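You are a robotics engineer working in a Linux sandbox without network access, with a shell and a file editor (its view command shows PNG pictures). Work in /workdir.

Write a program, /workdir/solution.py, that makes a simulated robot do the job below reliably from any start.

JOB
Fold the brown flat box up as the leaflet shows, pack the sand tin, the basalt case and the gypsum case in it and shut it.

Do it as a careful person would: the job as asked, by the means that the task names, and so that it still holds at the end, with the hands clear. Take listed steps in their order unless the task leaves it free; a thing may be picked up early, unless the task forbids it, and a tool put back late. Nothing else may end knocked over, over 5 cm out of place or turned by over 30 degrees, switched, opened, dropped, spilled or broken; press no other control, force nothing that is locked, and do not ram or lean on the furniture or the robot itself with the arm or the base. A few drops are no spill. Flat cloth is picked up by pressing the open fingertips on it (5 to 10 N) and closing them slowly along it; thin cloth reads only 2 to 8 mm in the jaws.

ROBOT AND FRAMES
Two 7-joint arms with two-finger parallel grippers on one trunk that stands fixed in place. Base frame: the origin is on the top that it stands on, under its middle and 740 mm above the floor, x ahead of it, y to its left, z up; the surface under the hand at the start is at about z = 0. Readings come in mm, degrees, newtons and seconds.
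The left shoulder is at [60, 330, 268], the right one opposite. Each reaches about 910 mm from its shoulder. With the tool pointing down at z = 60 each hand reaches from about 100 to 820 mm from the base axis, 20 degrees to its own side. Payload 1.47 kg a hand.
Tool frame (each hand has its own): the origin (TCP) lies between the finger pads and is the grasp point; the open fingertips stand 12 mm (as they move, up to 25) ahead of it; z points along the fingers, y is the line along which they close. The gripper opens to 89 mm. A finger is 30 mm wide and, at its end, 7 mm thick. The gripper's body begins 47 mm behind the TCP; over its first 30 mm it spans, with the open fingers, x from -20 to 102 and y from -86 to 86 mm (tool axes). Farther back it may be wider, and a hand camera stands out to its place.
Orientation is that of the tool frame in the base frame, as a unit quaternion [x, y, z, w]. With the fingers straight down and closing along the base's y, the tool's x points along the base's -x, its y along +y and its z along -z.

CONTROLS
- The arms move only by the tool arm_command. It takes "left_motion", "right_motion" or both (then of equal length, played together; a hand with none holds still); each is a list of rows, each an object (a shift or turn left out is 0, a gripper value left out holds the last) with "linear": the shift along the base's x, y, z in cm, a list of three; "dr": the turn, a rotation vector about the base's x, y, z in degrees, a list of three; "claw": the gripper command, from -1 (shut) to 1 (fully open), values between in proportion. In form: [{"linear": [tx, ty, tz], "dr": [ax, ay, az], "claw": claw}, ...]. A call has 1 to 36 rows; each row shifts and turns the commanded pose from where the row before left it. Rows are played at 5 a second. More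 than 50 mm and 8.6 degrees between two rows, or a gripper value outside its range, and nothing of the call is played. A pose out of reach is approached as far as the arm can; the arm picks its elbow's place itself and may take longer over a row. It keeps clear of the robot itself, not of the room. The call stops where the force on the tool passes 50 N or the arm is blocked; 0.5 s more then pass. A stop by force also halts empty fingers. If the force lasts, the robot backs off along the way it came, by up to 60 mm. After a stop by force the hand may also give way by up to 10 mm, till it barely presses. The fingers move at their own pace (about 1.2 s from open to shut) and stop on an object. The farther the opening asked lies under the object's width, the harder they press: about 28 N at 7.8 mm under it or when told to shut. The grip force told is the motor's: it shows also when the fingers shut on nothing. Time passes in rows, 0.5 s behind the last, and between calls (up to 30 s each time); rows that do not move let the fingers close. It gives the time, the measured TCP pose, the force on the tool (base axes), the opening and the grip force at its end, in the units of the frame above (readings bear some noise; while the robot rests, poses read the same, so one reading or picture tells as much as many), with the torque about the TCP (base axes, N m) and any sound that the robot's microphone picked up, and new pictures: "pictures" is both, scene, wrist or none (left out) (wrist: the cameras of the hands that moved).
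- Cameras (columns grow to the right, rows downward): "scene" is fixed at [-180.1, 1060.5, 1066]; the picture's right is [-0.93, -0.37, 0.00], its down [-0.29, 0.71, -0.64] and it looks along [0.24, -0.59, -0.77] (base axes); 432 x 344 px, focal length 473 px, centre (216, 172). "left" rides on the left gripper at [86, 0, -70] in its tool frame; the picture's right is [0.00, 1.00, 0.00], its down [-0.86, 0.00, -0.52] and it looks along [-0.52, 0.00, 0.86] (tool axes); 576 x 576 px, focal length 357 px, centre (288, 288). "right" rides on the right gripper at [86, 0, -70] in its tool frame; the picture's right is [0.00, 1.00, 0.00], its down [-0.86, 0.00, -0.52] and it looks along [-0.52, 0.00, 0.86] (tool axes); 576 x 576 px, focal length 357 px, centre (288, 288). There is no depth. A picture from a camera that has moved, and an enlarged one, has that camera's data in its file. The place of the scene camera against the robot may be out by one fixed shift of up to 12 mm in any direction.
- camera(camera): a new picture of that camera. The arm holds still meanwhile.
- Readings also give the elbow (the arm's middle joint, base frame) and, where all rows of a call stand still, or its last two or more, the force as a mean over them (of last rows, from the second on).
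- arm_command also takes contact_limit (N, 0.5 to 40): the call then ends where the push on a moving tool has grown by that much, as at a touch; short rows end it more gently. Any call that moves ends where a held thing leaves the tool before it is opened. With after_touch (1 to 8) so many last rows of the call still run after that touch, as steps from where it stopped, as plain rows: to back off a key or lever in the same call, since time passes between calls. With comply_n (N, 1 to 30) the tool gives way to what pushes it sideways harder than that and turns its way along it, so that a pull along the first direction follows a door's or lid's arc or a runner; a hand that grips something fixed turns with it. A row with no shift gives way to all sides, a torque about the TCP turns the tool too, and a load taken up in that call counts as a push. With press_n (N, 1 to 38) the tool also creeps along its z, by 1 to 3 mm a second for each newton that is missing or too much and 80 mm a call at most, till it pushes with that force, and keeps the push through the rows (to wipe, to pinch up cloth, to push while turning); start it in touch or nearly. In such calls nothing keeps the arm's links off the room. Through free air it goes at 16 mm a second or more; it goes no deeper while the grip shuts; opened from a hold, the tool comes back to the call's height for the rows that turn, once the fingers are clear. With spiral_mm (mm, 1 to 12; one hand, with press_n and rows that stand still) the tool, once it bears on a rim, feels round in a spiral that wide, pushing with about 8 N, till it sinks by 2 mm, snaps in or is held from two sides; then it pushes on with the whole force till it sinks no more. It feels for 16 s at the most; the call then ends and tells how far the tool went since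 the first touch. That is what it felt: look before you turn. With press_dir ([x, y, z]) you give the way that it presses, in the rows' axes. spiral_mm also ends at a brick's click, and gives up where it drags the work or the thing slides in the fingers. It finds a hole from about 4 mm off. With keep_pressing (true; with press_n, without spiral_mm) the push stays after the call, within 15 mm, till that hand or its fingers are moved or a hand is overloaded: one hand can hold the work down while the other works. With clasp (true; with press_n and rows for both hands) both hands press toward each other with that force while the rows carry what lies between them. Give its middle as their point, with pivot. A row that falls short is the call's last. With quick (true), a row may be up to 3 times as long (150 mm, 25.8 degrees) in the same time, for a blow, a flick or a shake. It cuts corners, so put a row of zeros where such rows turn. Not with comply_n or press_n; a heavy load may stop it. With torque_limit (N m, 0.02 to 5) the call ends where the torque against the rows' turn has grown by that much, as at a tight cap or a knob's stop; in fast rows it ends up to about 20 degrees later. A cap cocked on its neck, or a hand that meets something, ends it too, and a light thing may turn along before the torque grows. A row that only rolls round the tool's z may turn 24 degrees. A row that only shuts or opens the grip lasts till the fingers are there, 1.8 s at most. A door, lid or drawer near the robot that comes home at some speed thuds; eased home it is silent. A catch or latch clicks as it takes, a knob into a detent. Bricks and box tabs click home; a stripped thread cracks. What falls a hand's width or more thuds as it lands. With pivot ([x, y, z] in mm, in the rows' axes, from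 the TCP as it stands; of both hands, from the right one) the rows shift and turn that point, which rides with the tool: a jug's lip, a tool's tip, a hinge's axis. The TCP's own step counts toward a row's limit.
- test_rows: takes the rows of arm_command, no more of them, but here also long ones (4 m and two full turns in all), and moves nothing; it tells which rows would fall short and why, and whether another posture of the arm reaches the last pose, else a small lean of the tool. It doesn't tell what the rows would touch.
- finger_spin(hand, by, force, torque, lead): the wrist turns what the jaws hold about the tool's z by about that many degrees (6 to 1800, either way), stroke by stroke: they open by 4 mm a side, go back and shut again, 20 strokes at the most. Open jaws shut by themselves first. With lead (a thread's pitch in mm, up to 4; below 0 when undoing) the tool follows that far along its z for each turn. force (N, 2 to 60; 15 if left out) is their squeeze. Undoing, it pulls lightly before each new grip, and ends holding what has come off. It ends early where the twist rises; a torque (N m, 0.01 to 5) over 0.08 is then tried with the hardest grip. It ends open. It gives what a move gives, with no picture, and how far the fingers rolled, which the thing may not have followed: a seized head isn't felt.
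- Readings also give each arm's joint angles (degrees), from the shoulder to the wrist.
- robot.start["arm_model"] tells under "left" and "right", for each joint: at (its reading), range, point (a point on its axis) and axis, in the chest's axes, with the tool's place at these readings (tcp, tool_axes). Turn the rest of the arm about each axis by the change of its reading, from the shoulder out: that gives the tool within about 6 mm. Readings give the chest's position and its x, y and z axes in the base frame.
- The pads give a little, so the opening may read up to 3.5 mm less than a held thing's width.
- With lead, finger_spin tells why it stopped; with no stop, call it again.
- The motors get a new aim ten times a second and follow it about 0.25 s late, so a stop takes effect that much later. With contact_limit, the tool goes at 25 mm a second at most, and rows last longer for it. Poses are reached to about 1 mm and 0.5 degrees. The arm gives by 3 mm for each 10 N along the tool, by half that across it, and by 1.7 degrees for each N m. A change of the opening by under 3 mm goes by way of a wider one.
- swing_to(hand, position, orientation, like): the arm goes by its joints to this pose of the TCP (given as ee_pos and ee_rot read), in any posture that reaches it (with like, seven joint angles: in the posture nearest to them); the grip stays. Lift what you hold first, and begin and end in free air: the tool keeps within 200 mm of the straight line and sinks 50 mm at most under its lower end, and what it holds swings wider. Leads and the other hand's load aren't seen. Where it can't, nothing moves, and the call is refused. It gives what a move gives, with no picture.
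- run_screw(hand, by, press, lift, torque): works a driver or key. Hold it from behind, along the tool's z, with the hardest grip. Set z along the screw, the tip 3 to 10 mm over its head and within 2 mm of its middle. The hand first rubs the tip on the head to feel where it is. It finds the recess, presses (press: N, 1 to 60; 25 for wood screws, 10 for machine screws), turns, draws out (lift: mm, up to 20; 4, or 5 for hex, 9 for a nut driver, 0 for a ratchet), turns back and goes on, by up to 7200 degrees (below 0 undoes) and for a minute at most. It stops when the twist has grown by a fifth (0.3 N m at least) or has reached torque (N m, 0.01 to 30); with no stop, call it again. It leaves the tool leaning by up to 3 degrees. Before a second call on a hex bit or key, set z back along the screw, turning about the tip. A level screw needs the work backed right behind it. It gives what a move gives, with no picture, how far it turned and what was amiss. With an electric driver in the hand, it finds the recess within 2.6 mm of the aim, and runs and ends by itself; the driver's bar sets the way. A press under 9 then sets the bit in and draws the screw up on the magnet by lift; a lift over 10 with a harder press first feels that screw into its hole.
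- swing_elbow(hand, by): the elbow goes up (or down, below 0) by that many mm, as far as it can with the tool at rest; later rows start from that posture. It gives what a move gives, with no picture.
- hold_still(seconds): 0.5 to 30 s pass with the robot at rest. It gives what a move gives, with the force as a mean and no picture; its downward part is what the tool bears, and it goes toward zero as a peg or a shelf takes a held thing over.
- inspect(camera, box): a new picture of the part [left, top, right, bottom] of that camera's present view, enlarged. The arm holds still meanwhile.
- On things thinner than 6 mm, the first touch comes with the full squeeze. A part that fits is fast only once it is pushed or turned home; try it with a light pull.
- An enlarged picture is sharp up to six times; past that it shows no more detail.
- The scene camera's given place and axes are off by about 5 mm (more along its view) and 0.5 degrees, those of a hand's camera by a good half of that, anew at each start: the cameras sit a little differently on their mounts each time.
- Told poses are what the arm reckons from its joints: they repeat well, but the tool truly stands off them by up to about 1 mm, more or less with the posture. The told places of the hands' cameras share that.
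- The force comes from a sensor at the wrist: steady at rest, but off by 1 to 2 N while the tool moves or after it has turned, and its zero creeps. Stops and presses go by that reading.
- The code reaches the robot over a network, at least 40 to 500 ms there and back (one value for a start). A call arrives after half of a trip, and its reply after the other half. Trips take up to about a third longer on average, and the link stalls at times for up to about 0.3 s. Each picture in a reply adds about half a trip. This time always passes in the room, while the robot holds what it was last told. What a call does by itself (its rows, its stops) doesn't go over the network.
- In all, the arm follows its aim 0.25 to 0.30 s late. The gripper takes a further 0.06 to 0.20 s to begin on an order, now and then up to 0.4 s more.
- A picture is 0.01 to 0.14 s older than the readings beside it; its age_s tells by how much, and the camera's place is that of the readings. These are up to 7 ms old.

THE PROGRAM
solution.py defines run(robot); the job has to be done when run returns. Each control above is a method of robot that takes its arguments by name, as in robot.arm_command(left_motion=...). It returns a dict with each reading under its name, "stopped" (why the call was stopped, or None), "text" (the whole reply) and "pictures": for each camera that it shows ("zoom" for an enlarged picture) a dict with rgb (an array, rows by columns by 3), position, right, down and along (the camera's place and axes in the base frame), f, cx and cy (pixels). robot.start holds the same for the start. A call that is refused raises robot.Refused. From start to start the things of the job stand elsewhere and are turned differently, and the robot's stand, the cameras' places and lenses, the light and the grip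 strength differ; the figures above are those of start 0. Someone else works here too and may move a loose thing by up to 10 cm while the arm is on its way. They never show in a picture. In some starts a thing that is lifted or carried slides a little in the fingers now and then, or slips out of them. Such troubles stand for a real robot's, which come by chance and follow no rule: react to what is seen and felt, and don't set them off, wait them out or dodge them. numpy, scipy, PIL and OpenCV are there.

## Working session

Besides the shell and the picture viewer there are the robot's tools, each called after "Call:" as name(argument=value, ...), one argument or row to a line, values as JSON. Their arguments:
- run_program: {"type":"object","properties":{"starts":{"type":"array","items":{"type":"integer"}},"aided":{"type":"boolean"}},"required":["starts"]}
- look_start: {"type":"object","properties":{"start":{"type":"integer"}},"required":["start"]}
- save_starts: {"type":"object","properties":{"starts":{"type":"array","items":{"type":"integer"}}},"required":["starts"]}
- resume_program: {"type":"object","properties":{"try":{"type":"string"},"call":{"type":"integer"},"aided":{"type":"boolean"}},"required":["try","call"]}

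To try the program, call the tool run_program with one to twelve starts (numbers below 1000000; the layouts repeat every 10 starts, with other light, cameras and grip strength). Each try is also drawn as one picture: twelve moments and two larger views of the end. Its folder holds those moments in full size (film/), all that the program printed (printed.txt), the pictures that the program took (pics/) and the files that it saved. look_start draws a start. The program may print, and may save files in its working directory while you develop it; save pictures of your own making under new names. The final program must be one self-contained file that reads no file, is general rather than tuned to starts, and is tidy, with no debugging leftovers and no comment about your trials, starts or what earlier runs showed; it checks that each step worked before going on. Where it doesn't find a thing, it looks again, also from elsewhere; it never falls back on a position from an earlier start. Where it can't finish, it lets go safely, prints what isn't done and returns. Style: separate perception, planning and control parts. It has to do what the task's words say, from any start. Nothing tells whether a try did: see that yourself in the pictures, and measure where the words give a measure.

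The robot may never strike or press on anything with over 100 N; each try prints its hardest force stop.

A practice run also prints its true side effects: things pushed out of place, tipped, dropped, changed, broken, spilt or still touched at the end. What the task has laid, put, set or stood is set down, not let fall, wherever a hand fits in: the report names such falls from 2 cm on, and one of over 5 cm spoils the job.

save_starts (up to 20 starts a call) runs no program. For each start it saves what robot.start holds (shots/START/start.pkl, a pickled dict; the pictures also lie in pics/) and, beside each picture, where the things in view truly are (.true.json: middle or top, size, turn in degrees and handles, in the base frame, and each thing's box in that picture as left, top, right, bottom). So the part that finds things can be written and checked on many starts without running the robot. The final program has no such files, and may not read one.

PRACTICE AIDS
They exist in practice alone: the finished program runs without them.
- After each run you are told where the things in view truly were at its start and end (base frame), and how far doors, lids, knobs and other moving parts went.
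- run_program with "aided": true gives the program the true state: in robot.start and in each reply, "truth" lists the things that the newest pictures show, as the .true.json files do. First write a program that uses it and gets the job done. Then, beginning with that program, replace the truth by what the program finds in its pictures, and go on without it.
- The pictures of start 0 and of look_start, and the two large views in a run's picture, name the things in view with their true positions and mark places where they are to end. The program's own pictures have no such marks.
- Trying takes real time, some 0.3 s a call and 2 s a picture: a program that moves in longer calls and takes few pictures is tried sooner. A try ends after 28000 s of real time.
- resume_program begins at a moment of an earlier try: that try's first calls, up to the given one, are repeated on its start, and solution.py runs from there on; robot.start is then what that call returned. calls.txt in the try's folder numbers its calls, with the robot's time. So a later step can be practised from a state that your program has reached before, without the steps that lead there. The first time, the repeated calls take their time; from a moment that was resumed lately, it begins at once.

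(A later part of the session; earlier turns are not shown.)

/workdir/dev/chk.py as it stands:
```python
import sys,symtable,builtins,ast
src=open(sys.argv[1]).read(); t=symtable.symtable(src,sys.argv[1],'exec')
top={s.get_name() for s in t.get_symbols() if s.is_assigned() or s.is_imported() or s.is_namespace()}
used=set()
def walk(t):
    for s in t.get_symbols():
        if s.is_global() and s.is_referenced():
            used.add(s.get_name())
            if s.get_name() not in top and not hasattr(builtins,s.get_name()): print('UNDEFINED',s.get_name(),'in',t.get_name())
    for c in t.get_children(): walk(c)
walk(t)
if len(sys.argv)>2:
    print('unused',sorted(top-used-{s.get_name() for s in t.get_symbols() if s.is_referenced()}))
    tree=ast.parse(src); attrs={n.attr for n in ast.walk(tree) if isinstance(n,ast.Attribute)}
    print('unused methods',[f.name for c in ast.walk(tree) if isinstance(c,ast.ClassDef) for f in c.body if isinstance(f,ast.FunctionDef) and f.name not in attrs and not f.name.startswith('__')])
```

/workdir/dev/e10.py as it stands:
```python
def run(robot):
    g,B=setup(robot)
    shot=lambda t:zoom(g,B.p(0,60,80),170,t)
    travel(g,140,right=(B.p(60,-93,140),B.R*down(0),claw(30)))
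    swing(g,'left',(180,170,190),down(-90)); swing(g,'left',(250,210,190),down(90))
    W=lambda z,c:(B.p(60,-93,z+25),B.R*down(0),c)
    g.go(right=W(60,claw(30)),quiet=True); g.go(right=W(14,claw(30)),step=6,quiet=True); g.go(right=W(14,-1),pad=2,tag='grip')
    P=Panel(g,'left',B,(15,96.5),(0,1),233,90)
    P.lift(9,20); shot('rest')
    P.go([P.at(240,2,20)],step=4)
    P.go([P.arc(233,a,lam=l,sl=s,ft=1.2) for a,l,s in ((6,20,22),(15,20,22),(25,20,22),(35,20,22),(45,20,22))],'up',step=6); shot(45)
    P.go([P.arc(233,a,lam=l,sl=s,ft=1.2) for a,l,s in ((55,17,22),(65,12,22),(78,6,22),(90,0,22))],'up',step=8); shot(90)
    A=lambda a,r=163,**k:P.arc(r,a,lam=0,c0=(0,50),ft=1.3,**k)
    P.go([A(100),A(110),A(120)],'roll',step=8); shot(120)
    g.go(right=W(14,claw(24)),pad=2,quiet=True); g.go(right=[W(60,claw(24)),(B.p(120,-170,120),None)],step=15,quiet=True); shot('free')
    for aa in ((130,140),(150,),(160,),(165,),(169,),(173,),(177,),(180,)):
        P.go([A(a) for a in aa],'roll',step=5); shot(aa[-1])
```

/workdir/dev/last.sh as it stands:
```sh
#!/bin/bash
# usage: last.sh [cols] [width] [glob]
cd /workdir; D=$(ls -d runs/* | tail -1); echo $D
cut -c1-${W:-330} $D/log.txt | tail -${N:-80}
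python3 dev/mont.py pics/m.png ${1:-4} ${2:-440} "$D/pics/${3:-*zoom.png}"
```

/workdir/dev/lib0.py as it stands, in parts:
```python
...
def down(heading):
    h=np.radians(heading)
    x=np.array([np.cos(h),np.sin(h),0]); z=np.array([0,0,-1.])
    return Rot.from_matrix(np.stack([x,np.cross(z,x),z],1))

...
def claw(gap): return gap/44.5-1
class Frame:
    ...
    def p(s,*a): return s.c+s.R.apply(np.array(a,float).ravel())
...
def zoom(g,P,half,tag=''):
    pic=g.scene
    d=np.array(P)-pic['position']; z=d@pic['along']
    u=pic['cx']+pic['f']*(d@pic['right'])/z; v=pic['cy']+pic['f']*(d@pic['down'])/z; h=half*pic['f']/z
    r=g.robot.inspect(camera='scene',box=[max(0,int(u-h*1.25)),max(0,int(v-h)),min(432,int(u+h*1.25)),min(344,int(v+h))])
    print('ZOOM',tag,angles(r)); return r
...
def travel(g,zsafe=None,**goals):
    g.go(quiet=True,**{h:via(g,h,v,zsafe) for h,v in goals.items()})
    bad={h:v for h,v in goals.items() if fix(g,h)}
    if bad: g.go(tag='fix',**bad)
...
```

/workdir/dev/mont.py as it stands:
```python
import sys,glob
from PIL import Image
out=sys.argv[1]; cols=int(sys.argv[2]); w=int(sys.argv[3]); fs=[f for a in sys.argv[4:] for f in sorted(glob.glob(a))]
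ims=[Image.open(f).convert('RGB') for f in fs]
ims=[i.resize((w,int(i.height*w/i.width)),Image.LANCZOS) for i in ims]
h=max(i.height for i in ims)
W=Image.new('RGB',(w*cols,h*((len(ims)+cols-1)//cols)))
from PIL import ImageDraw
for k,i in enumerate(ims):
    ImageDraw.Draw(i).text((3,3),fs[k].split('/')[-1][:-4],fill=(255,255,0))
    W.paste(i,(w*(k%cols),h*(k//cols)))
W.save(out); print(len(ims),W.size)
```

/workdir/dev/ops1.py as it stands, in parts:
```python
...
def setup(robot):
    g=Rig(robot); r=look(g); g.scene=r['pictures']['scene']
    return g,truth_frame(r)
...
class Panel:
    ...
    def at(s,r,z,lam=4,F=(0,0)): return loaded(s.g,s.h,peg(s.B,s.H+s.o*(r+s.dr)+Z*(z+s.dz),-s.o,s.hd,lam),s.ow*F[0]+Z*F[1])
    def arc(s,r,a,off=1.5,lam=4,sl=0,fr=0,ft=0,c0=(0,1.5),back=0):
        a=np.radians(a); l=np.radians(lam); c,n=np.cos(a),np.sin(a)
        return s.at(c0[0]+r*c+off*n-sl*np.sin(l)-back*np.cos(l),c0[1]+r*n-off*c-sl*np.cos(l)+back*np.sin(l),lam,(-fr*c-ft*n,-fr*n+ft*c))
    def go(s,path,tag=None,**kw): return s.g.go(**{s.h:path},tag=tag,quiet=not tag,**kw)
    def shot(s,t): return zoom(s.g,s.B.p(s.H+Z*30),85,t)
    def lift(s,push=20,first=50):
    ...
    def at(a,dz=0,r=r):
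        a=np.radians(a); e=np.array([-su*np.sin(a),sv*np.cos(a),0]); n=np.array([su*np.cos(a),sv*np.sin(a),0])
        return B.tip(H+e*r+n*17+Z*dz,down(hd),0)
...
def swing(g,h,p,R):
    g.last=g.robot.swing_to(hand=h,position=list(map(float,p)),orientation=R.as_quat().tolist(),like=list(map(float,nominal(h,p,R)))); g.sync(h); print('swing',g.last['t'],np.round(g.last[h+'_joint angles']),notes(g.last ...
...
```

Call:
resume_program(
  try="040_start51",
  call=456,
  aided=true,
)

```text
start 51: the program ran to its end; ended at 1059 s after 41 calls; force stops 2, the hardest at 50 N; side effects: none; picture: runs/041_start51/film.png
truly, at the start (base frame, mm): brown flat box middle [97.0, 167.0, 2.0], turned 4.0 degrees; sand tin middle [22.0, -116.0, 10.0], turned -17.0 degrees; brown flat box inside top [97.0, 169.0, 3.0], turned 4.0 degrees; basalt case middle [232.0, -152.0, 10.0], turned 60.0 degrees; gypsum case middle [121.0, -150.0, 10.0], turned 87.0 degrees; brown flat box right side middle [213.0, 176.0, 2.0], turned to 0.0 degrees (shut 90.0, open 0.0); brown flat box right back ear middle [204.0, 295.0, 2.0], turned to 0.0 degrees (shut 90.0, open 0.0); brown flat box right front ear middle [221.0, 53.0, 2.0], turned to -0.0 degrees (shut 90.0, open 0.0); brown flat box right lid wing middle [185.0, 414.0, 2.0], turned to 0.0 degrees (shut 90.0, open 0.0); brown flat box back wall middle [88.0, 288.0, 2.0], turned to -0.0 degrees (shut 90.0, open 0.0); brown flat box inner wall middle [110.0, -7.0, 2.0], turned to 0.0 degrees (shut 90.0, open 0.0); brown flat box front wall middle [106.0, 47.0, 2.0], turned to -0.0 degrees (shut 90.0, open 0.0); brown flat box wall top middle [108.0, 19.0, 2.0], turned to -0.0 degrees (shut 90.0,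 open 0.0)
truly, at the end (base frame, mm): brown flat box middle [215.0, -140.0, 2.0], turned 0.0 degrees; sand tin middle [218.0, -175.0, 13.0], turned -61.0 degrees; brown flat box inside top [215.0, -139.0, 3.0], turned 0.0 degrees; basalt case middle [257.0, -102.0, 13.0], turned 0.0 degrees; gypsum case middle [171.0, -103.0, 13.0], turned 0.0 degrees; brown flat box wall top middle [215.0, -234.0, 50.0], turned to 80.9 degrees (shut 90.0, open 0.0); brown flat box inner wall middle [215.0, -230.0, 27.0], turned to 98.2 degrees (shut 90.0, open 0.0); brown flat box front wall middle [215.0, -237.0, 26.0], turned to 89.5 degrees (shut 90.0, open 0.0); brown flat box right front ear middle [278.0, -234.0, 26.0], turned to 89.6 degrees (shut 90.0, open 0.0); brown flat box right side middle [307.0, -140.0, 26.0], turned to 88.8 degrees (shut 90.0, open 0.0); brown flat box left side middle [123.0, -141.0, 26.0], turned to 88.8 degrees (shut 90.0, open 0.0); brown flat box right back ear middle [279.0, -46.0, 26.0], turned to 89.0 degrees (shut 90.0, open 0.0); brown flat box left back ear middle [149.0, -46.0, 26.0], turned to 87.9 degrees (shut 90.0, open 0.0); brown flat box back wall middle [214.0, -20.0, 2.0], turned to 0.0 degrees (shut 90.0, open 0.0); brown flat box lid middle [214.0, 96.0, 2.0], turned to -0.0 degrees (shut 90.0, open 0.0); brown flat box right lid wing middle [297.0, 99.0, 20.0], turned to 101.4 degrees (shut 90.0, open 0.0)
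truly, parts that move: brown flat box right side turns from 90 (shut) to 0 (open) degrees: 0 at the start, 0 to 88.8 on the way, 88.8 at the end; brown flat box right back ear turns from 90 (shut) to 0 (open) degrees: 0 at the start, 0 to 89.1 on the way, 89 at the end; brown flat box right front ear turns from 90 (shut) to 0 (open) degrees: -0 at the start, -0 to 89.8 on the way, 89.6 at the end; brown flat box right lid wing turns from 90 (shut) to 0 (open) degrees: 0 at the start, 0 to 101.5 on the way, 101.4 at the end; brown flat box back wall turns from 90 (shut) to 0 (open) degrees: -0 at the start, -0.1 to 0.2 on the way, 0 at the end; brown flat box inner wall turns from 90 (shut) to 0 (open) degrees: 0 at the start, 0 to 99.6 on the way, 98.2 at the end; brown flat box front wall turns from 90 (shut) to 0 (open) degrees: -0 at the start, -0 to 90 on the way, 89.5 at the end; brown flat box wall top turns from 90 (shut) to 0 (open) degrees: -0 at the start, -0 to 80.9 on the way, 80.9 at the end
```

```bash
cd /workdir && bash dev/last.sh 5 320
```

```text
runs/041_start51
LOOK  LBE=87.9 LF=98.2 LLW=89.3 LS=88.7 RBE=89.0 RLW=101.5 RS=88.7 WT=80.6 box=([215,-141,2.0],0,0)
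swing 995.9 [ 53. -60.   0. 166.   0.  73. -37.] []
swing 1000.0 [ 30. -52.   2. 164.   2.  68. 120.] []
[1005] grip r p=[275.5,-233.9,39.3] e=[0.5,0.1,0.3] F=[-0.7,1.5,-0.6] g=9.5
dz -0.26 dr 0.08
[1015] lift l p=[231.0,188.8,104.7] e=[-0.9,1.1,-0.1] F=[-1.0,4.0,0.7] g=0.0
ZOOM rest FW=89.8 IW=99.6 RFE=89.6 box=([215,-140,2.0],0,0)
   NOTE ['stopped in row 3 (left hand): the force on the tool passed its limit at 50 N (the readings are from after the stop); the commanded pose is now the measured one']
   NOTE ['stopped in row 3 (left hand): the force on the tool passed its limit at 50 N (the readings are from after the stop); the commanded pose is now the measured one']
[1023] up l p=[230.9,208.6,27.0] e=[0.8,72.6,-135.4] F=[-1.4,-0.6,1.4] g=0.0
ZOOM 45 box=([215,-140,2.0],0,0)
[1034] up l p=[231.5,-26.4,237.1] e=[1.5,1.9,0.4] F=[-0.5,0.7,0.4] g=0.0
ZOOM 90 box=([215,-140,2.0],0,0)
[1038] roll l p=[232.2,-107.5,216.8] e=[2.3,2.5,0.9] F=[-0.5,0.8,0.2] g=0.0
ZOOM 120 box=([215,-140,2.0],0,0)
ZOOM free IW=98.2 box=([215,-140,2.0],0,0)
[1046] roll l p=[231.8,-151.4,180.3] e=[1.9,2.1,0.6] F=[-0.4,1.2,0.1] g=0.0
ZOOM 140 box=([215,-140,2.0],0,0)
[1049] roll l p=[232.1,-168.0,156.7] e=[2.3,1.9,0.3] F=[-0.2,0.8,0.0] g=0.0
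ZOOM 150 box=([215,-140,2.0],0,0)
[1051] roll l p=[231.4,-179.5,131.4] e=[1.6,2.5,0.8] F=[-0.3,1.1,0.2] g=0.0
ZOOM 160 box=([215,-140,2.0],0,0)
[1052] roll l p=[231.9,-183.9,117.3] e=[2.1,2.4,0.3] F=[-0.6,1.0,0.1] g=0.0
ZOOM 165 box=([215,-140,2.0],0,0)
[1054] roll l p=[231.4,-186.2,106.2] e=[1.6,2.7,0.3] F=[-0.5,1.1,0.1] g=0.0
ZOOM 169 box=([215,-140,2.0],0,0)
[1056] roll l p=[231.8,-188.6,95.8] e=[2.0,2.1,1.1] F=[-0.5,1.0,0.4] g=0.0
ZOOM 173 box=([215,-140,2.0],0,0)
[1058] roll l p=[231.6,-188.3,84.1] e=[1.8,3.5,0.8] F=[-0.3,1.0,-0.1] g=0.0
ZOOM 177 box=([215,-140,2.0],0,0)
[1059] roll l p=[231.7,-188.7,75.3] e=[1.9,3.3,0.5] F=[-0.4,0.8,0.4] g=0.0
ZOOM 180 box=([215,-140,2.0],0,0)
14 (1600, 762)
```

View /workdir/pics/m.png

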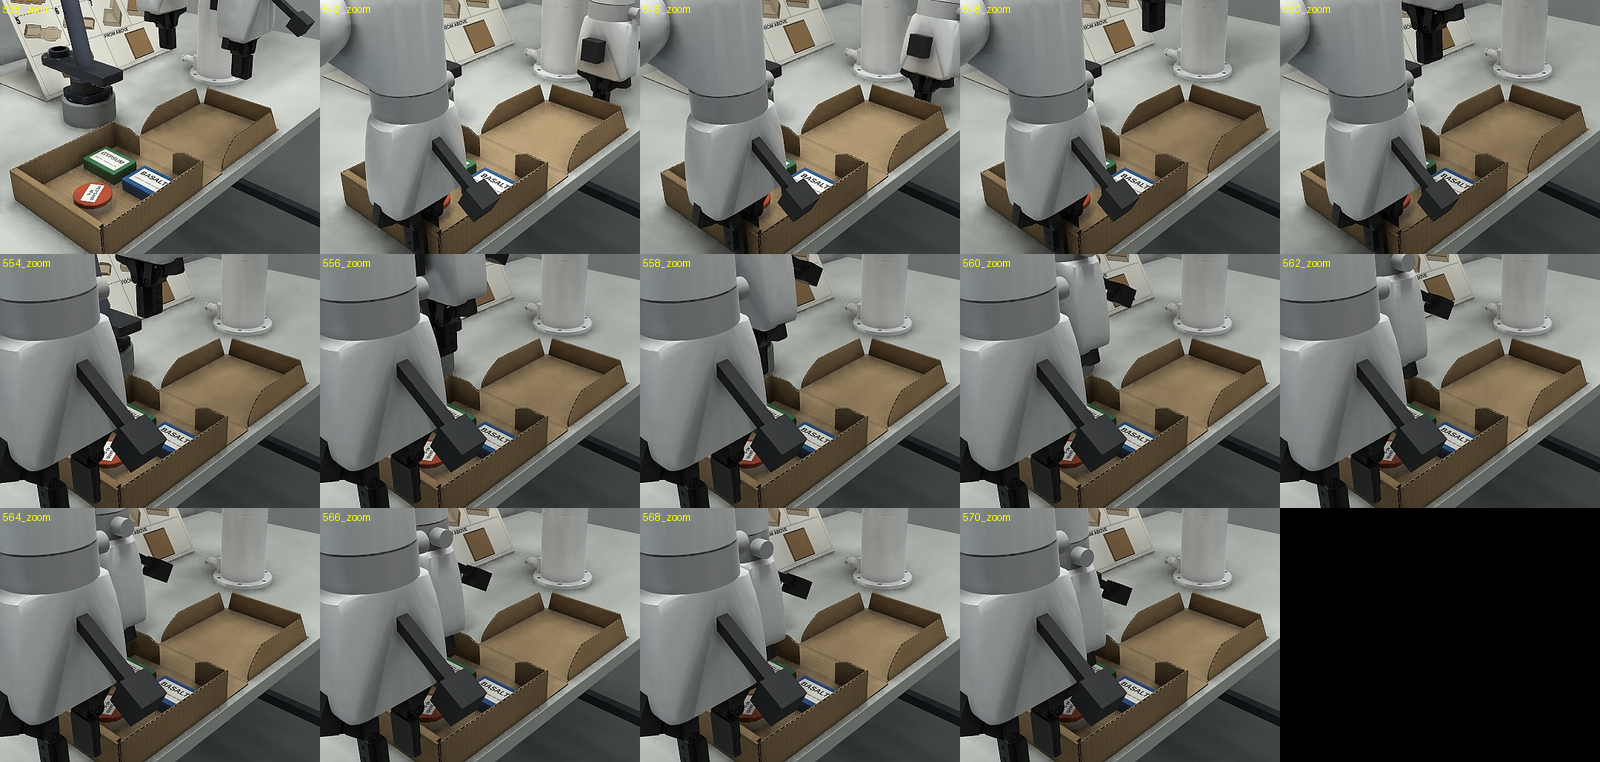

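```bash
cd /workdir && python3 - <<'E'
s=open('dev/e10.py').read()
s=s.replace("swing(g,'left',(180,170,190),down(-90)); swing(g,'left',(250,210,190),down(90))","swing(g,'left',(230,190,190),down(0))")
s=s.replace("""    P.lift(9,20); shot('rest')
    P.go([P.at(240,2,20)],step=4)
""","""    def F(a,z,c):
        T=Rot.from_euler('x',a,degrees=True); L=Rot.from_euler('x',5,degrees=True)
        return (B.p(np.array([15,96.5,1.5])+T.apply(np.array([0,231.5,0])+L.apply([0,0,z+25]))),B.R*T*L*down(0),c)
    P.go([F(0,50,claw(30))]); P.go([F(0,14,claw(30))],step=6); P.go([F(0,14,-1)],'grip',pad=2)
    P.go([F(a,14,-1) for a in np.linspace(0,32,9)],'raise',step=10); shot(32)
    P.go([F(a,14,-1) for a in np.linspace(32,18,4)],'back',step=10); P.go([F(18,14,claw(30))],pad=2); P.go([F(18,55,claw(30))],step=10); shot('rest')
    travel(g,0,left=P.at(245,120,15)); P.go([P.at(240,25,15)],step=15)
""")
s=s.replace("((6,20,22),(15,20,22),(25,20,22),(35,20,22),(45,20,22))","((12,15,22),(18,15,22),(25,15,22),(35,15,22),(45,15,22))").replace("(55,17,22)","(55,15,22)")
open('dev/e10.py','w').write(s)
E
cat dev/lib0.py dev/ops1.py dev/e10.py > solution.py; python3 dev/chk.py solution.py
```

```text
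(no output)
```

Call:
resume_program(
  try="040_start51",
  call=456,
  aided=true,
)

```text
start 51: the program ran to its end; ended at 1063 s after 42 calls; force stops 0; side effects: none; picture: runs/042_start51/film.png
truly, at the start (base frame, mm): brown flat box middle [97.0, 167.0, 2.0], turned 4.0 degrees; sand tin middle [22.0, -116.0, 10.0], turned -17.0 degrees; brown flat box inside top [97.0, 169.0, 3.0], turned 4.0 degrees; basalt case middle [232.0, -152.0, 10.0], turned 60.0 degrees; gypsum case middle [121.0, -150.0, 10.0], turned 87.0 degrees; brown flat box right side middle [213.0, 176.0, 2.0], turned to 0.0 degrees (shut 90.0, open 0.0); brown flat box right back ear middle [204.0, 295.0, 2.0], turned to 0.0 degrees (shut 90.0, open 0.0); brown flat box right front ear middle [221.0, 53.0, 2.0], turned to -0.0 degrees (shut 90.0, open 0.0); brown flat box right lid wing middle [185.0, 414.0, 2.0], turned to 0.0 degrees (shut 90.0, open 0.0); brown flat box back wall middle [88.0, 288.0, 2.0], turned to -0.0 degrees (shut 90.0, open 0.0); brown flat box inner wall middle [110.0, -7.0, 2.0], turned to 0.0 degrees (shut 90.0, open 0.0); brown flat box front wall middle [106.0, 47.0, 2.0], turned to -0.0 degrees (shut 90.0, open 0.0); brown flat box wall top middle [108.0, 19.0, 2.0], turned to -0.0 degrees (shut 90.0, open 0.0)
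truly, at the end (base frame, mm): brown flat box middle [215.0, -140.0, 2.0], turned 0.0 degrees; sand tin middle [218.0, -175.0, 13.0], turned -61.0 degrees; brown flat box inside top [215.0, -139.0, 3.0], turned 0.0 degrees; basalt case middle [257.0, -102.0, 13.0], turned 0.0 degrees; gypsum case middle [171.0, -103.0, 13.0], turned 0.0 degrees; brown flat box wall top middle [215.0, -234.0, 50.0], turned to 80.8 degrees (shut 90.0, open 0.0); brown flat box inner wall middle [215.0, -230.0, 27.0], turned to 98.2 degrees (shut 90.0, open 0.0); brown flat box front wall middle [215.0, -237.0, 26.0], turned to 89.5 degrees (shut 90.0, open 0.0); brown flat box right front ear middle [278.0, -234.0, 26.0], turned to 89.6 degrees (shut 90.0, open 0.0); brown flat box right side middle [307.0, -140.0, 26.0], turned to 88.8 degrees (shut 90.0, open 0.0); brown flat box left side middle [123.0, -141.0, 26.0], turned to 88.8 degrees (shut 90.0, open 0.0); brown flat box right back ear middle [280.0, -46.0, 26.0], turned to 89.0 degrees (shut 90.0, open 0.0); brown flat box left back ear middle [150.0, -46.0, 26.0], turned to 87.9 degrees (shut 90.0, open 0.0); brown flat box back wall middle [214.0, -20.0, 3.0], turned to 2.9 degrees (shut 90.0, open 0.0); brown flat box lid middle [214.0, 96.0, 6.0], turned to -1.5 degrees (shut 90.0, open 0.0); brown flat box right lid wing middle [297.0, 99.0, 25.0], turned to 101.4 degrees (shut 90.0, open 0.0)
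truly, parts that move: brown flat box right side turns from 90 (shut) to 0 (open) degrees: 0 at the start, 0 to 88.8 on the way, 88.8 at the end; brown flat box right back ear turns from 90 (shut) to 0 (open) degrees: 0 at the start, 0 to 89 on the way, 89 at the end; brown flat box right front ear turns from 90 (shut) to 0 (open) degrees: -0 at the start, -0 to 89.6 on the way, 89.6 at the end; brown flat box right lid wing turns from 90 (shut) to 0 (open) degrees: 0 at the start, 0 to 101.5 on the way, 101.4 at the end; brown flat box back wall turns from 90 (shut) to 0 (open) degrees: -0 at the start, -0 to 21.4 on the way, 2.9 at the end; brown flat box inner wall turns from 90 (shut) to 0 (open) degrees: 0 at the start, 0 to 99.7 on the way, 98.2 at the end; brown flat box front wall turns from 90 (shut) to 0 (open) degrees: -0 at the start, -0 to 90 on the way, 89.5 at the end; brown flat box wall top turns from 90 (shut) to 0 (open) degrees: -0 at the start, -0 to 80.8 on the way, 80.8 at the end
```

```bash
cd /workdir && bash dev/last.sh 5 320
```

```text
runs/042_start51
LOOK  LBE=87.9 LF=98.2 LLW=89.3 LS=88.7 RBE=89.0 RLW=101.5 RS=88.7 WT=80.6 box=([215,-141,2.0],0,0)
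swing 997.4 [ 38. -54.   1. 164.   1.  69.  38.] []
[1003] grip r p=[275.2,-233.7,39.5] e=[0.2,0.3,0.5] F=[-0.7,1.1,-1.6] g=9.5
[1008] grip l p=[229.8,184.0,40.1] e=[-0.2,0.4,-0.3] F=[-0.5,3.5,0.7] g=3.1
[1012] raise l p=[230.0,128.3,154.7] e=[0.0,-0.1,-0.6] F=[0.1,1.6,-0.1] g=2.7
ZOOM 32 BW=21.4 FW=90.0 IW=99.7 L=13.5 LF=92.5 box=([215,-141,2.0],0,0)
[1015] back l p=[229.7,160.3,109.2] e=[-0.3,-0.1,0.3] F=[-0.7,2.8,0.7] g=2.7
ZOOM rest BW=1.5 L=-1.8 LF=94.2 box=([215,-140,2.0],0,0)
[1032] up l p=[230.0,135.4,163.6] e=[0.1,-0.6,-0.4] F=[-0.9,1.0,-0.2] g=0.0
ZOOM 45 BW=2.9 LF=98.3 box=([215,-140,2.0],0,0)
[1039] up l p=[230.3,-27.3,236.8] e=[0.3,1.0,-0.2] F=[-0.7,1.3,0.0] g=0.0
ZOOM 90 box=([215,-140,2.0],0,0)
[1042] roll l p=[230.4,-109.2,215.8] e=[0.5,0.8,-0.4] F=[-0.6,1.2,-0.1] g=0.0
ZOOM 120 box=([215,-140,2.0],0,0)
ZOOM free box=([215,-140,2.0],0,0)
[1051] roll l p=[230.2,-152.5,179.9] e=[0.3,1.0,-0.0] F=[-0.5,1.0,0.2] g=0.0
ZOOM 140 box=([215,-140,2.0],0,0)
[1053] roll l p=[230.6,-169.2,155.8] e=[0.8,0.7,-0.9] F=[-0.2,1.0,0.5] g=0.0
ZOOM 150 box=([215,-140,2.0],0,0)
[1055] roll l p=[230.5,-181.4,130.6] e=[0.7,0.6,-0.3] F=[-0.5,1.1,0.3] g=0.0
ZOOM 160 box=([215,-140,2.0],0,0)
[1057] roll l p=[229.6,-185.5,117.2] e=[-0.2,0.9,-0.1] F=[-0.4,0.9,0.3] g=0.0
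ZOOM 165 box=([215,-140,2.0],0,0)
[1058] roll l p=[230.1,-188.1,105.8] e=[0.3,0.9,-0.4] F=[-0.3,0.9,0.2] g=0.0
ZOOM 169 box=([215,-140,2.0],0,0)
[1060] roll l p=[230.3,-189.5,93.9] e=[0.5,1.3,-1.0] F=[-0.2,1.0,0.3] g=0.0
ZOOM 173 box=([215,-140,2.0],0,0)
[1062] roll l p=[229.3,-190.7,83.3] e=[-0.5,1.1,-0.3] F=[-0.5,0.9,0.1] g=0.0
ZOOM 177 box=([215,-140,2.0],0,0)
[1063] roll l p=[229.5,-191.1,74.5] e=[-0.3,1.0,-0.5] F=[0.0,0.7,0.1] g=0.0
ZOOM 180 box=([215,-140,2.0],0,0)
15 (1600, 762)
```

View /workdir/pics/m.png

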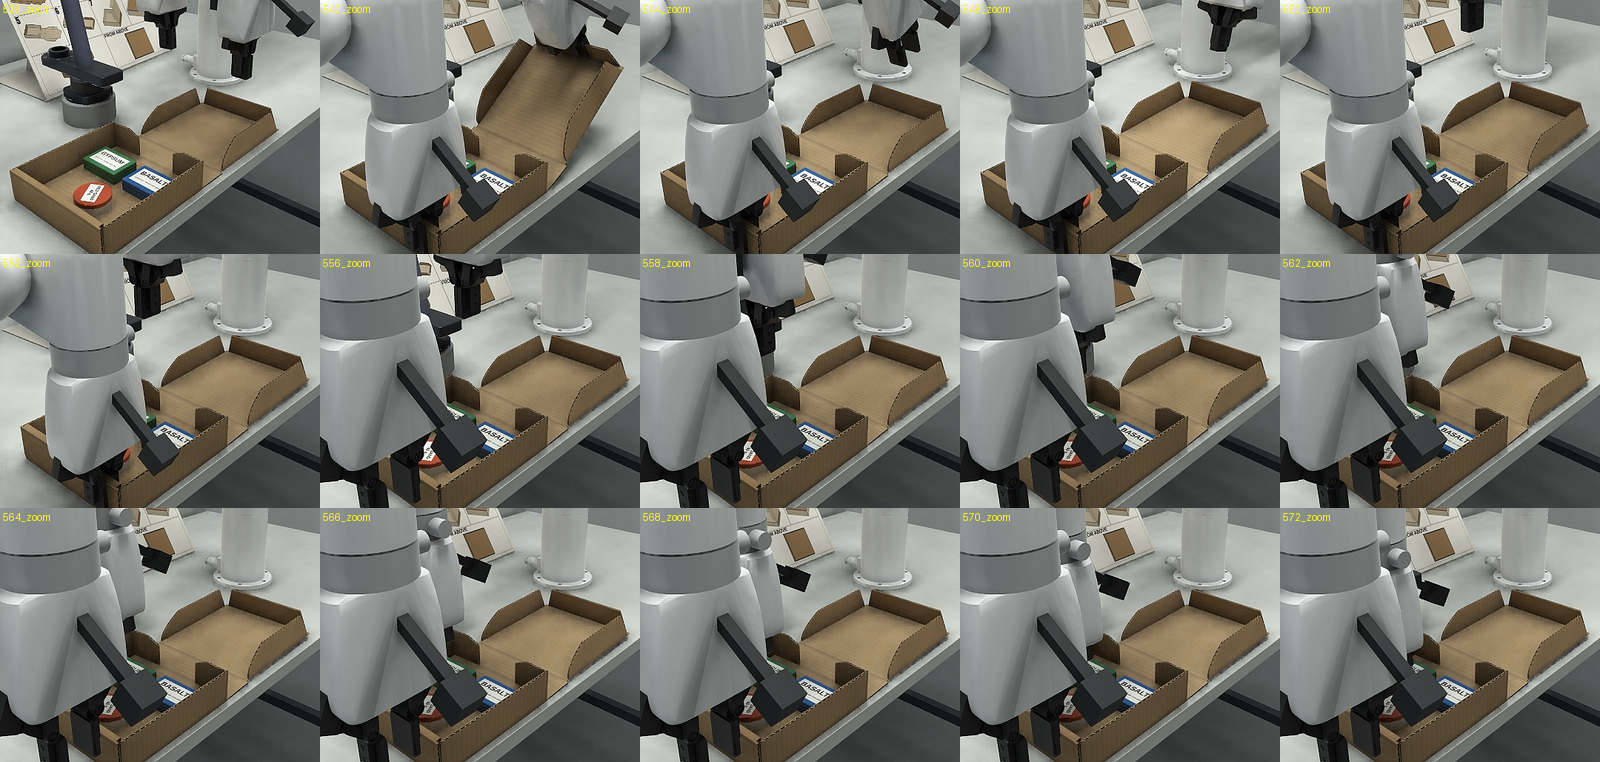

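```bash
cd /workdir && cat > dev/e10.py <<'E'
def run(robot):
    g,B=setup(robot)
    shot=lambda t:zoom(g,B.p(0,60,80),170,t)
    travel(g,140,right=(B.p(60,-93,140),B.R*down(0),claw(30)))
    swing(g,'left',(230,190,190),down(0))
    W=lambda z,c:(B.p(60,-93,z+25),B.R*down(0),c)
    g.go(right=W(60,claw(30)),quiet=True); g.go(right=W(14,claw(30)),step=6,quiet=True); g.go(right=W(14,-1),pad=2,tag='grip')
    P=Panel(g,'left',B,(15,96.5),(0,1),233,90)
    def F(a,z,c):
        T=Rot.from_euler('x',a,degrees=True); L=Rot.from_euler('x',5-a*.4,degrees=True)
        return (B.p(np.array([15,96.5,1.5])+T.apply(np.array([0,232.5,0])+L.apply([0,0,z+25]))),B.R*T*L*down(0),c)
    P.go([F(0,50,claw(30))]); P.go([F(0,14,claw(30))],step=6); P.go([F(0,14,-1)],'grip',pad=2)
    P.go([F(a,14,-1) for a in np.linspace(0,42,9)],'raise',step=10); shot(42)
    P.go([F(a,14,-1) for a in np.linspace(42,15,6)],'back',step=12); P.go([F(15,14,claw(30))],pad=2); P.go([F(15,55,claw(30))],step=10); shot('rest')
    travel(g,0,left=P.at(245,120,3)); P.go([P.at(242,15,3)],step=15); P.go([P.at(240,5,3)],step=4)
    P.go([P.arc(230,a,lam=l,sl=s,ft=1.2) for a,l,s in ((5,3,15),(12,8,22),(18,12,26),(25,15,28),(35,15,30),(45,15,32))],'up',step=6); shot(45)
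    P.go([P.arc(230,a,lam=l,sl=s,ft=1.2) for a,l,s in ((55,15,35),(65,12,38),(78,6,40),(90,0,40))],'up',step=8); shot(90)
    A=lambda a,r=150,**k:P.arc(r,a,lam=0,c0=(0,50),ft=1.3,**k)
    P.go([A(100),A(110),A(120)],'roll',step=8); shot(120)
    g.go(right=W(14,claw(24)),pad=2,quiet=True); g.go(right=[W(60,claw(24)),(B.p(120,-170,120),None),(B.p(220,-130,120),None)],step=15,quiet=True); shot('free')
    for aa in ((130,140),(150,),(160,),(165,),(169,),(173,),(177,),(180,)):
        P.go([A(a) for a in aa],'roll',step=5); shot(aa[-1])
E
cat dev/lib0.py dev/ops1.py dev/e10.py > solution.py; python3 dev/chk.py solution.py
```

```text
(no output)
```

Call:
resume_program(
  try="040_start51",
  call=456,
  aided=true,
)

```text
start 51: the program ran to its end; ended at 1068 s after 43 calls; force stops 1, the hardest at 55 N; side effects: post box lid is still touched; picture: runs/043_start51/film.png
truly, at the start (base frame, mm): brown flat box middle [97.0, 167.0, 2.0], turned 4.0 degrees; sand tin middle [22.0, -116.0, 10.0], turned -17.0 degrees; brown flat box inside top [97.0, 169.0, 3.0], turned 4.0 degrees; basalt case middle [232.0, -152.0, 10.0], turned 60.0 degrees; gypsum case middle [121.0, -150.0, 10.0], turned 87.0 degrees; brown flat box right side middle [213.0, 176.0, 2.0], turned to 0.0 degrees (shut 90.0, open 0.0); brown flat box right back ear middle [204.0, 295.0, 2.0], turned to 0.0 degrees (shut 90.0, open 0.0); brown flat box right front ear middle [221.0, 53.0, 2.0], turned to -0.0 degrees (shut 90.0, open 0.0); brown flat box right lid wing middle [185.0, 414.0, 2.0], turned to 0.0 degrees (shut 90.0, open 0.0); brown flat box back wall middle [88.0, 288.0, 2.0], turned to -0.0 degrees (shut 90.0, open 0.0); brown flat box inner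 wall middle [110.0, -7.0, 2.0], turned to 0.0 degrees (shut 90.0, open 0.0); brown flat box front wall middle [106.0, 47.0, 2.0], turned to -0.0 degrees (shut 90.0, open 0.0); brown flat box wall top middle [108.0, 19.0, 2.0], turned to -0.0 degrees (shut 90.0, open 0.0)
truly, at the end (base frame, mm): brown flat box middle [219.0, -153.0, 2.0], turned 0.0 degrees; sand tin middle [222.0, -188.0, 13.0], turned -62.0 degrees; basalt case middle [261.0, -114.0, 13.0], turned 0.0 degrees; gypsum case middle [175.0, -114.0, 13.0], turned -1.0 degrees; brown flat box lid middle [219.0, -145.0, 69.0], turned to 78.3 degrees (shut 90.0, open 0.0); brown flat box lid flap middle [219.0, -239.0, 70.0], turned to 90.0 degrees (shut 90.0, open 0.0); brown flat box wall top middle [219.0, -247.0, 49.0], turned to 94.9 degrees (shut 90.0, open 0.0); brown flat box right lid wing middle [302.0, -153.0, 52.0], turned to 101.4 degrees (shut 90.0, open 0.0); brown flat box front wall middle [219.0, -250.0, 26.0], turned to 89.4 degrees (shut 90.0, open 0.0); brown flat box right front ear middle [281.0, -247.0, 26.0], turned to 89.6 degrees (shut 90.0, open 0.0); brown flat box right side middle [310.0, -153.0, 26.0], turned to 89.7 degrees (shut 90.0, open 0.0); brown flat box left lid wing middle [131.0, -152.0, 52.0], turned to 89.2 degrees (shut 90.0, open 0.0); brown flat box left side middle [127.0, -153.0, 26.0], turned to 89.7 degrees (shut 90.0, open 0.0); brown flat box back wall middle [219.0, -56.0, 26.0], turned to 89.1 degrees (shut 90.0, open 0.0); brown flat box right back ear middle [284.0, -60.0, 26.0], turned to 89.9 degrees (shut 90.0, open 0.0); brown flat box left back ear middle [154.0, -60.0, 26.0], turned to 89.5 degrees (shut 90.0, open 0.0)
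truly, parts that move: brown flat box right side turns from 90 (shut) to 0 (open) degrees: 0 at the start, 0 to 89.7 on the way, 89.7 at the end; brown flat box right back ear turns from 90 (shut) to 0 (open) degrees: 0 at the start, 0 to 90.1 on the way, 89.9 at the end; brown flat box right front ear turns from 90 (shut) to 0 (open) degrees: -0 at the start, -0 to 89.6 on the way, 89.6 at the end; brown flat box right lid wing turns from 90 (shut) to 0 (open) degrees: 0 at the start, 0 to 101.5 on the way, 101.4 at the end; brown flat box back wall turns from 90 (shut) to 0 (open) degrees: -0 at the start, -0 to 90.6 on the way, 89.1 at the end; brown flat box inner wall turns from 90 (shut) to 0 (open) degrees: 0 at the start, 0 to 99.6 on the way, 98.1 at the end; brown flat box front wall turns from 90 (shut) to 0 (open) degrees: -0 at the start, -0 to 90.3 on the way, 89.4 at the end; brown flat box wall top turns from 90 (shut) to 0 (open) degrees: -0 at the start, -0 to 94.9 on the way, 94.9 at the end
```

```bash
cd /workdir && bash dev/last.sh 5 320
```

```text
runs/043_start51
LOOK  LBE=87.9 LF=98.2 LLW=89.3 LS=88.7 RBE=89.0 RLW=101.5 RS=88.7 WT=80.6 box=([215,-141,2.0],0,0)
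swing 997.4 [ 38. -53.   1. 164.   1.  70.  38.] []
[1003] grip r p=[275.2,-234.0,39.2] e=[0.2,0.0,0.2] F=[-0.1,1.3,-1.9] g=9.5
[1008] grip l p=[230.6,184.8,39.9] e=[0.6,0.2,-0.5] F=[0.0,-0.6,0.3] g=3.1
[1014] raise l p=[231.3,109.2,190.5] e=[1.3,0.5,-0.3] F=[0.6,1.4,-0.4] g=3.1
ZOOM 42 BW=30.9 FW=90.3 IW=99.6 L=12.9 LF=75.7 box=([215,-141,3.0],0,1)
[1017] back l p=[230.9,170.8,99.6] e=[0.9,0.2,0.1] F=[0.7,-0.4,-0.3] g=3.1
ZOOM rest BW=6.4 L=-1.6 LF=88.1 box=([215,-141,2.0],0,0)
[1036] up l p=[230.9,131.8,153.3] e=[0.6,0.4,1.0] F=[-0.3,2.1,-0.2] g=0.0
ZOOM 45 BW=35.1 L=12.7 LF=92.4 box=([215,-141,2.0],0,0)
[1041] up l p=[230.4,-28.1,216.6] e=[0.3,0.2,0.5] F=[-0.7,1.9,-0.4] g=0.0
ZOOM 90 BW=82.5 L=10.4 box=([215,-141,2.0],0,0)
[1045] roll l p=[230.4,-103.0,205.9] e=[0.5,0.5,0.9] F=[-0.2,2.3,0.5] g=0.0
ZOOM 120 BW=90.5 L=29.4 box=([215,-141,2.0],0,0)
ZOOM free IW=98.1 LBE=90.0 box=([215,-141,2.0],0,0)
[1055] roll l p=[230.8,-143.1,171.6] e=[0.9,0.5,0.0] F=[-0.7,1.6,1.0] g=0.0
ZOOM 140 L=49.3 box=([215,-141,2.0],0,0)
[1057] roll l p=[231.1,-158.4,150.4] e=[1.3,0.3,0.2] F=[0.0,1.4,0.7] g=0.0
ZOOM 150 L=59.4 box=([215,-141,2.0],0,0)
[1059] roll l p=[231.2,-169.0,126.9] e=[1.4,0.8,0.4] F=[0.1,0.9,0.8] g=0.0
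ZOOM 160 L=69.4 box=([215,-141,2.0],0,0)
[1061] roll l p=[230.6,-173.4,113.4] e=[0.8,0.4,-0.6] F=[-0.9,0.9,0.8] g=0.0
ZOOM 165 L=74.8 box=([215,-141,2.0],0,0)
[1062] roll l p=[231.4,-176.4,109.3] e=[1.6,-0.2,5.6] F=[-1.7,5.2,10.9] g=0.0
ZOOM 169 L=76.4 box=([215,-143,2.0],0,0)
[1064] roll l p=[232.3,-180.0,108.1] e=[2.5,-2.1,14.7] F=[-4.0,10.4,26.2] g=0.0
ZOOM 173 WT=87.4 box=([216,-146,2.0],0,0)
[1066] roll l p=[233.9,-184.5,107.2] e=[4.1,-5.6,24.3] F=[-4.4,12.7,40.5] g=0.0
ZOOM 177 WT=93.3 box=([218,-151,2.0],0,0)
   NOTE ['stopped in row 2 (left hand): the force on the tool passed its limit at 55 N (the readings are from after the stop); the commanded pose is now the measured one']
[1067] roll l p=[234.5,-184.6,107.5] e=[4.7,-5.5,32.5] F=[-0.3,2.0,3.1] g=0.0
ZOOM 180 BW=89.1 L=78.3 LF=90.0 WT=94.9 box=([219,-153,2.0],0,0)
15 (1600, 762)
```

View /workdir/pics/m.png

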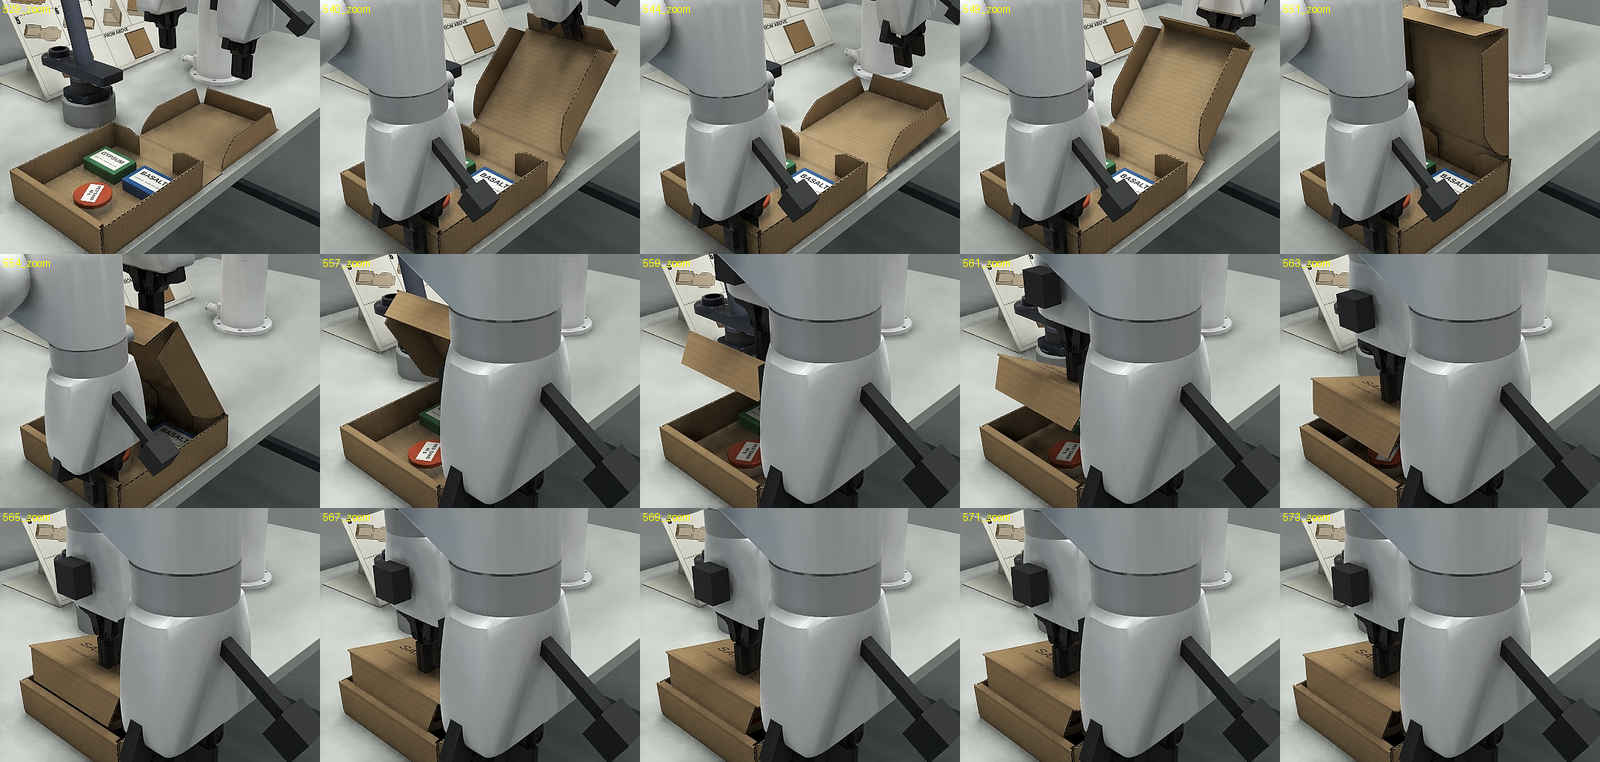

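```bash
cd /workdir && tail -14 runs/043_start51/calls.txt | tr '\n' ';'; cat > dev/e11.py <<'E'
def run(robot):
    g,B=setup(robot)
    shot=lambda t:zoom(g,B.p(0,0,50),130,t)
    P=Panel(g,'left',B,(15,96.5),(0,1),233,90)
    A=lambda a,r=125,f=1.3:P.arc(r,a,lam=0,c0=(0,50),ft=f)
    P.go([A(160)],step=5)
    Q=Panel(g,'right',B,(60,0),(0,-1),0,-90)
    travel(g,0,right=Q.at(120,70,12)); Q.go([Q.at(100,60,12)],step=5); shot('guide')
    P.go([A(165)],step=5); Q.go([Q.at(84,60,12)],'push',step=3); shot('push')
    P.go([A(170,f=2)],'in',step=3); shot('in')
    Q.go([Q.at(130,70,12),(B.p(100,-250,150),down(-45))],step=20)
    for aa in ((174,),(177,),(180,),(182,)):
        P.go([A(a) for a in aa],'roll',step=3); shot(aa[-1])
    P.go([A(175),A(160),A(150)],'off',step=5); shot('off'); robot.hold_still(seconds=10); shot('later')
E
cat dev/lib0.py dev/ops1.py dev/e11.py > solution.py; python3 dev/chk.py solution.py
```

```text
486 1057.0 s arm_command;487 1057.2 s inspect;488 1059.2 s arm_command;489 1059.4 s inspect;490 1060.9 s arm_command;491 1061.1 s inspect;492 1062.5 s arm_command;493 1062.7 s inspect;494 1064.2 s arm_command;495 1064.4 s inspect;496 1065.8 s arm_command;497 1066.1 s inspect;498 1067.4 s arm_command;499 1067.6 s inspect;
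```

Call:
resume_program(
  try="043_start51",
  call=489,
  aided=true,
)

```text
start 51: the program ran to its end; ended at 1097 s after 23 calls; force stops 0; side effects: post box lid is still touched; picture: runs/044_start51/film.png
truly, at the start (base frame, mm): brown flat box middle [97.0, 167.0, 2.0], turned 4.0 degrees; sand tin middle [22.0, -116.0, 10.0], turned -17.0 degrees; brown flat box inside top [97.0, 169.0, 3.0], turned 4.0 degrees; basalt case middle [232.0, -152.0, 10.0], turned 60.0 degrees; gypsum case middle [121.0, -150.0, 10.0], turned 87.0 degrees; brown flat box right side middle [213.0, 176.0, 2.0], turned to 0.0 degrees (shut 90.0, open 0.0); brown flat box right back ear middle [204.0, 295.0, 2.0], turned to 0.0 degrees (shut 90.0, open 0.0); brown flat box right front ear middle [221.0, 53.0, 2.0], turned to -0.0 degrees (shut 90.0, open 0.0); brown flat box right lid wing middle [185.0, 414.0, 2.0], turned to 0.0 degrees (shut 90.0, open 0.0); brown flat box back wall middle [88.0, 288.0, 2.0], turned to -0.0 degrees (shut 90.0, open 0.0); brown flat box inner wall middle [110.0, -7.0, 2.0], turned to 0.0 degrees (shut 90.0, open 0.0); brown flat box front wall middle [106.0, 47.0, 2.0], turned to -0.0 degrees (shut 90.0, open 0.0); brown flat box wall top middle [108.0, 19.0, 2.0], turned to -0.0 degrees (shut 90.0, open 0.0)
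truly, at the end (base frame, mm): brown flat box middle [215.0, -141.0, 2.0], turned 0.0 degrees; sand tin middle [218.0, -177.0, 13.0], turned -62.0 degrees; brown flat box inside top [215.0, -139.0, 3.0], turned 0.0 degrees; basalt case middle [257.0, -103.0, 13.0], turned 0.0 degrees; gypsum case middle [171.0, -103.0, 13.0], turned 0.0 degrees; brown flat box lid middle [215.0, -120.0, 93.0], turned to 67.9 degrees (shut 90.0, open 0.0); brown flat box lid flap middle [215.0, -207.0, 117.0], turned to 98.1 degrees (shut 90.0, open 0.0); brown flat box right lid wing middle [298.0, -132.0, 78.0], turned to 101.3 degrees (shut 90.0, open 0.0); brown flat box left lid wing middle [127.0, -132.0, 78.0], turned to 89.2 degrees (shut 90.0, open 0.0); brown flat box wall top middle [215.0, -235.0, 50.0], turned to 80.9 degrees (shut 90.0, open 0.0); brown flat box right side middle [306.0, -141.0, 26.0], turned to 89.4 degrees (shut 90.0, open 0.0); brown flat box inner wall middle [215.0, -231.0, 27.0], turned to 98.1 degrees (shut 90.0, open 0.0); brown flat box back wall middle [214.0, -42.0, 26.0], turned to 83.9 degrees (shut 90.0, open 0.0); brown flat box front wall middle [215.0, -238.0, 26.0], turned to 89.5 degrees (shut 90.0, open 0.0); brown flat box right back ear middle [279.0, -47.0, 26.0], turned to 89.1 degrees (shut 90.0, open 0.0); brown flat box left side middle [123.0, -141.0, 26.0], turned to 89.4 degrees (shut 90.0, open 0.0)
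truly, parts that move: brown flat box right side turns from 90 (shut) to 0 (open) degrees: 0 at the start, 0 to 89.4 on the way, 89.4 at the end; brown flat box right back ear turns from 90 (shut) to 0 (open) degrees: 0 at the start, 0 to 90 on the way, 89.1 at the end; brown flat box right front ear turns from 90 (shut) to 0 (open) degrees: -0 at the start, -0 to 89.6 on the way, 89.6 at the end; brown flat box right lid wing turns from 90 (shut) to 0 (open) degrees: 0 at the start, 0 to 101.5 on the way, 101.3 at the end; brown flat box back wall turns from 90 (shut) to 0 (open) degrees: -0 at the start, -0 to 90.5 on the way, 83.9 at the end; brown flat box inner wall turns from 90 (shut) to 0 (open) degrees: 0 at the start, 0 to 98.1 on the way, 98.1 at the end; brown flat box front wall turns from 90 (shut) to 0 (open) degrees: -0 at the start, -0 to 90.3 on the way, 89.5 at the end; brown flat box wall top turns from 90 (shut) to 0 (open) degrees: -0 at the start, -0 to 80.9 on the way, 80.9 at the end
```

```bash
cd /workdir && bash dev/last.sh 5 320
```

```text
runs/044_start51
LOOK  BW=90.5 FW=89.5 IW=98.1 L=69.4 LBE=90.0 LF=92.4 LLW=89.2 LS=88.8 RBE=90.0 RLW=101.4 RS=88.8 WT=80.9 box=([215,-141,2.0],0,0)
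ZOOM guide RFE=89.6 box=([215,-141,2.0],0,0)
[1070] push r p=[275.0,-244.8,81.4] e=[0.0,-0.1,0.7] F=[-0.2,0.5,-1.7] g=0.0
ZOOM push L=75.0 LF=102.3 box=([215,-141,2.0],0,0)
[1072] in l p=[230.0,-152.5,96.3] e=[0.3,-0.6,-0.2] F=[0.0,0.8,1.7] g=0.0
ZOOM in L=80.4 LF=104.4 box=([215,-141,2.0],0,0)
[1077] roll l p=[229.5,-154.0,87.5] e=[-0.3,-0.7,-0.7] F=[-0.4,0.8,1.1] g=0.0
ZOOM 174 L=84.2 LF=98.2 box=([215,-141,2.0],0,0)
[1078] roll l p=[229.7,-154.6,80.9] e=[-0.1,-0.7,-0.8] F=[-0.6,0.7,0.8] g=0.0
ZOOM 177 L=87.3 box=([215,-141,2.0],0,0)
[1080] roll l p=[229.6,-154.9,74.9] e=[-0.2,-0.8,-0.2] F=[-0.4,0.5,1.7] g=0.0
ZOOM 180 L=90.2 box=([215,-141,2.0],0,0)
[1082] roll l p=[229.7,-155.0,71.7] e=[-0.1,-1.0,1.0] F=[-1.0,2.8,5.7] g=0.0
ZOOM 182 L=91.7 box=([215,-141,2.0],0,0)
[1086] off l p=[229.8,-137.9,137.1] e=[-0.0,-0.9,-0.6] F=[-0.4,1.4,0.3] g=0.0
ZOOM off BW=83.8 L=67.9 box=([215,-141,2.0],0,0)
ZOOM later box=([215,-141,2.0],0,0)
10 (1600, 508)
```

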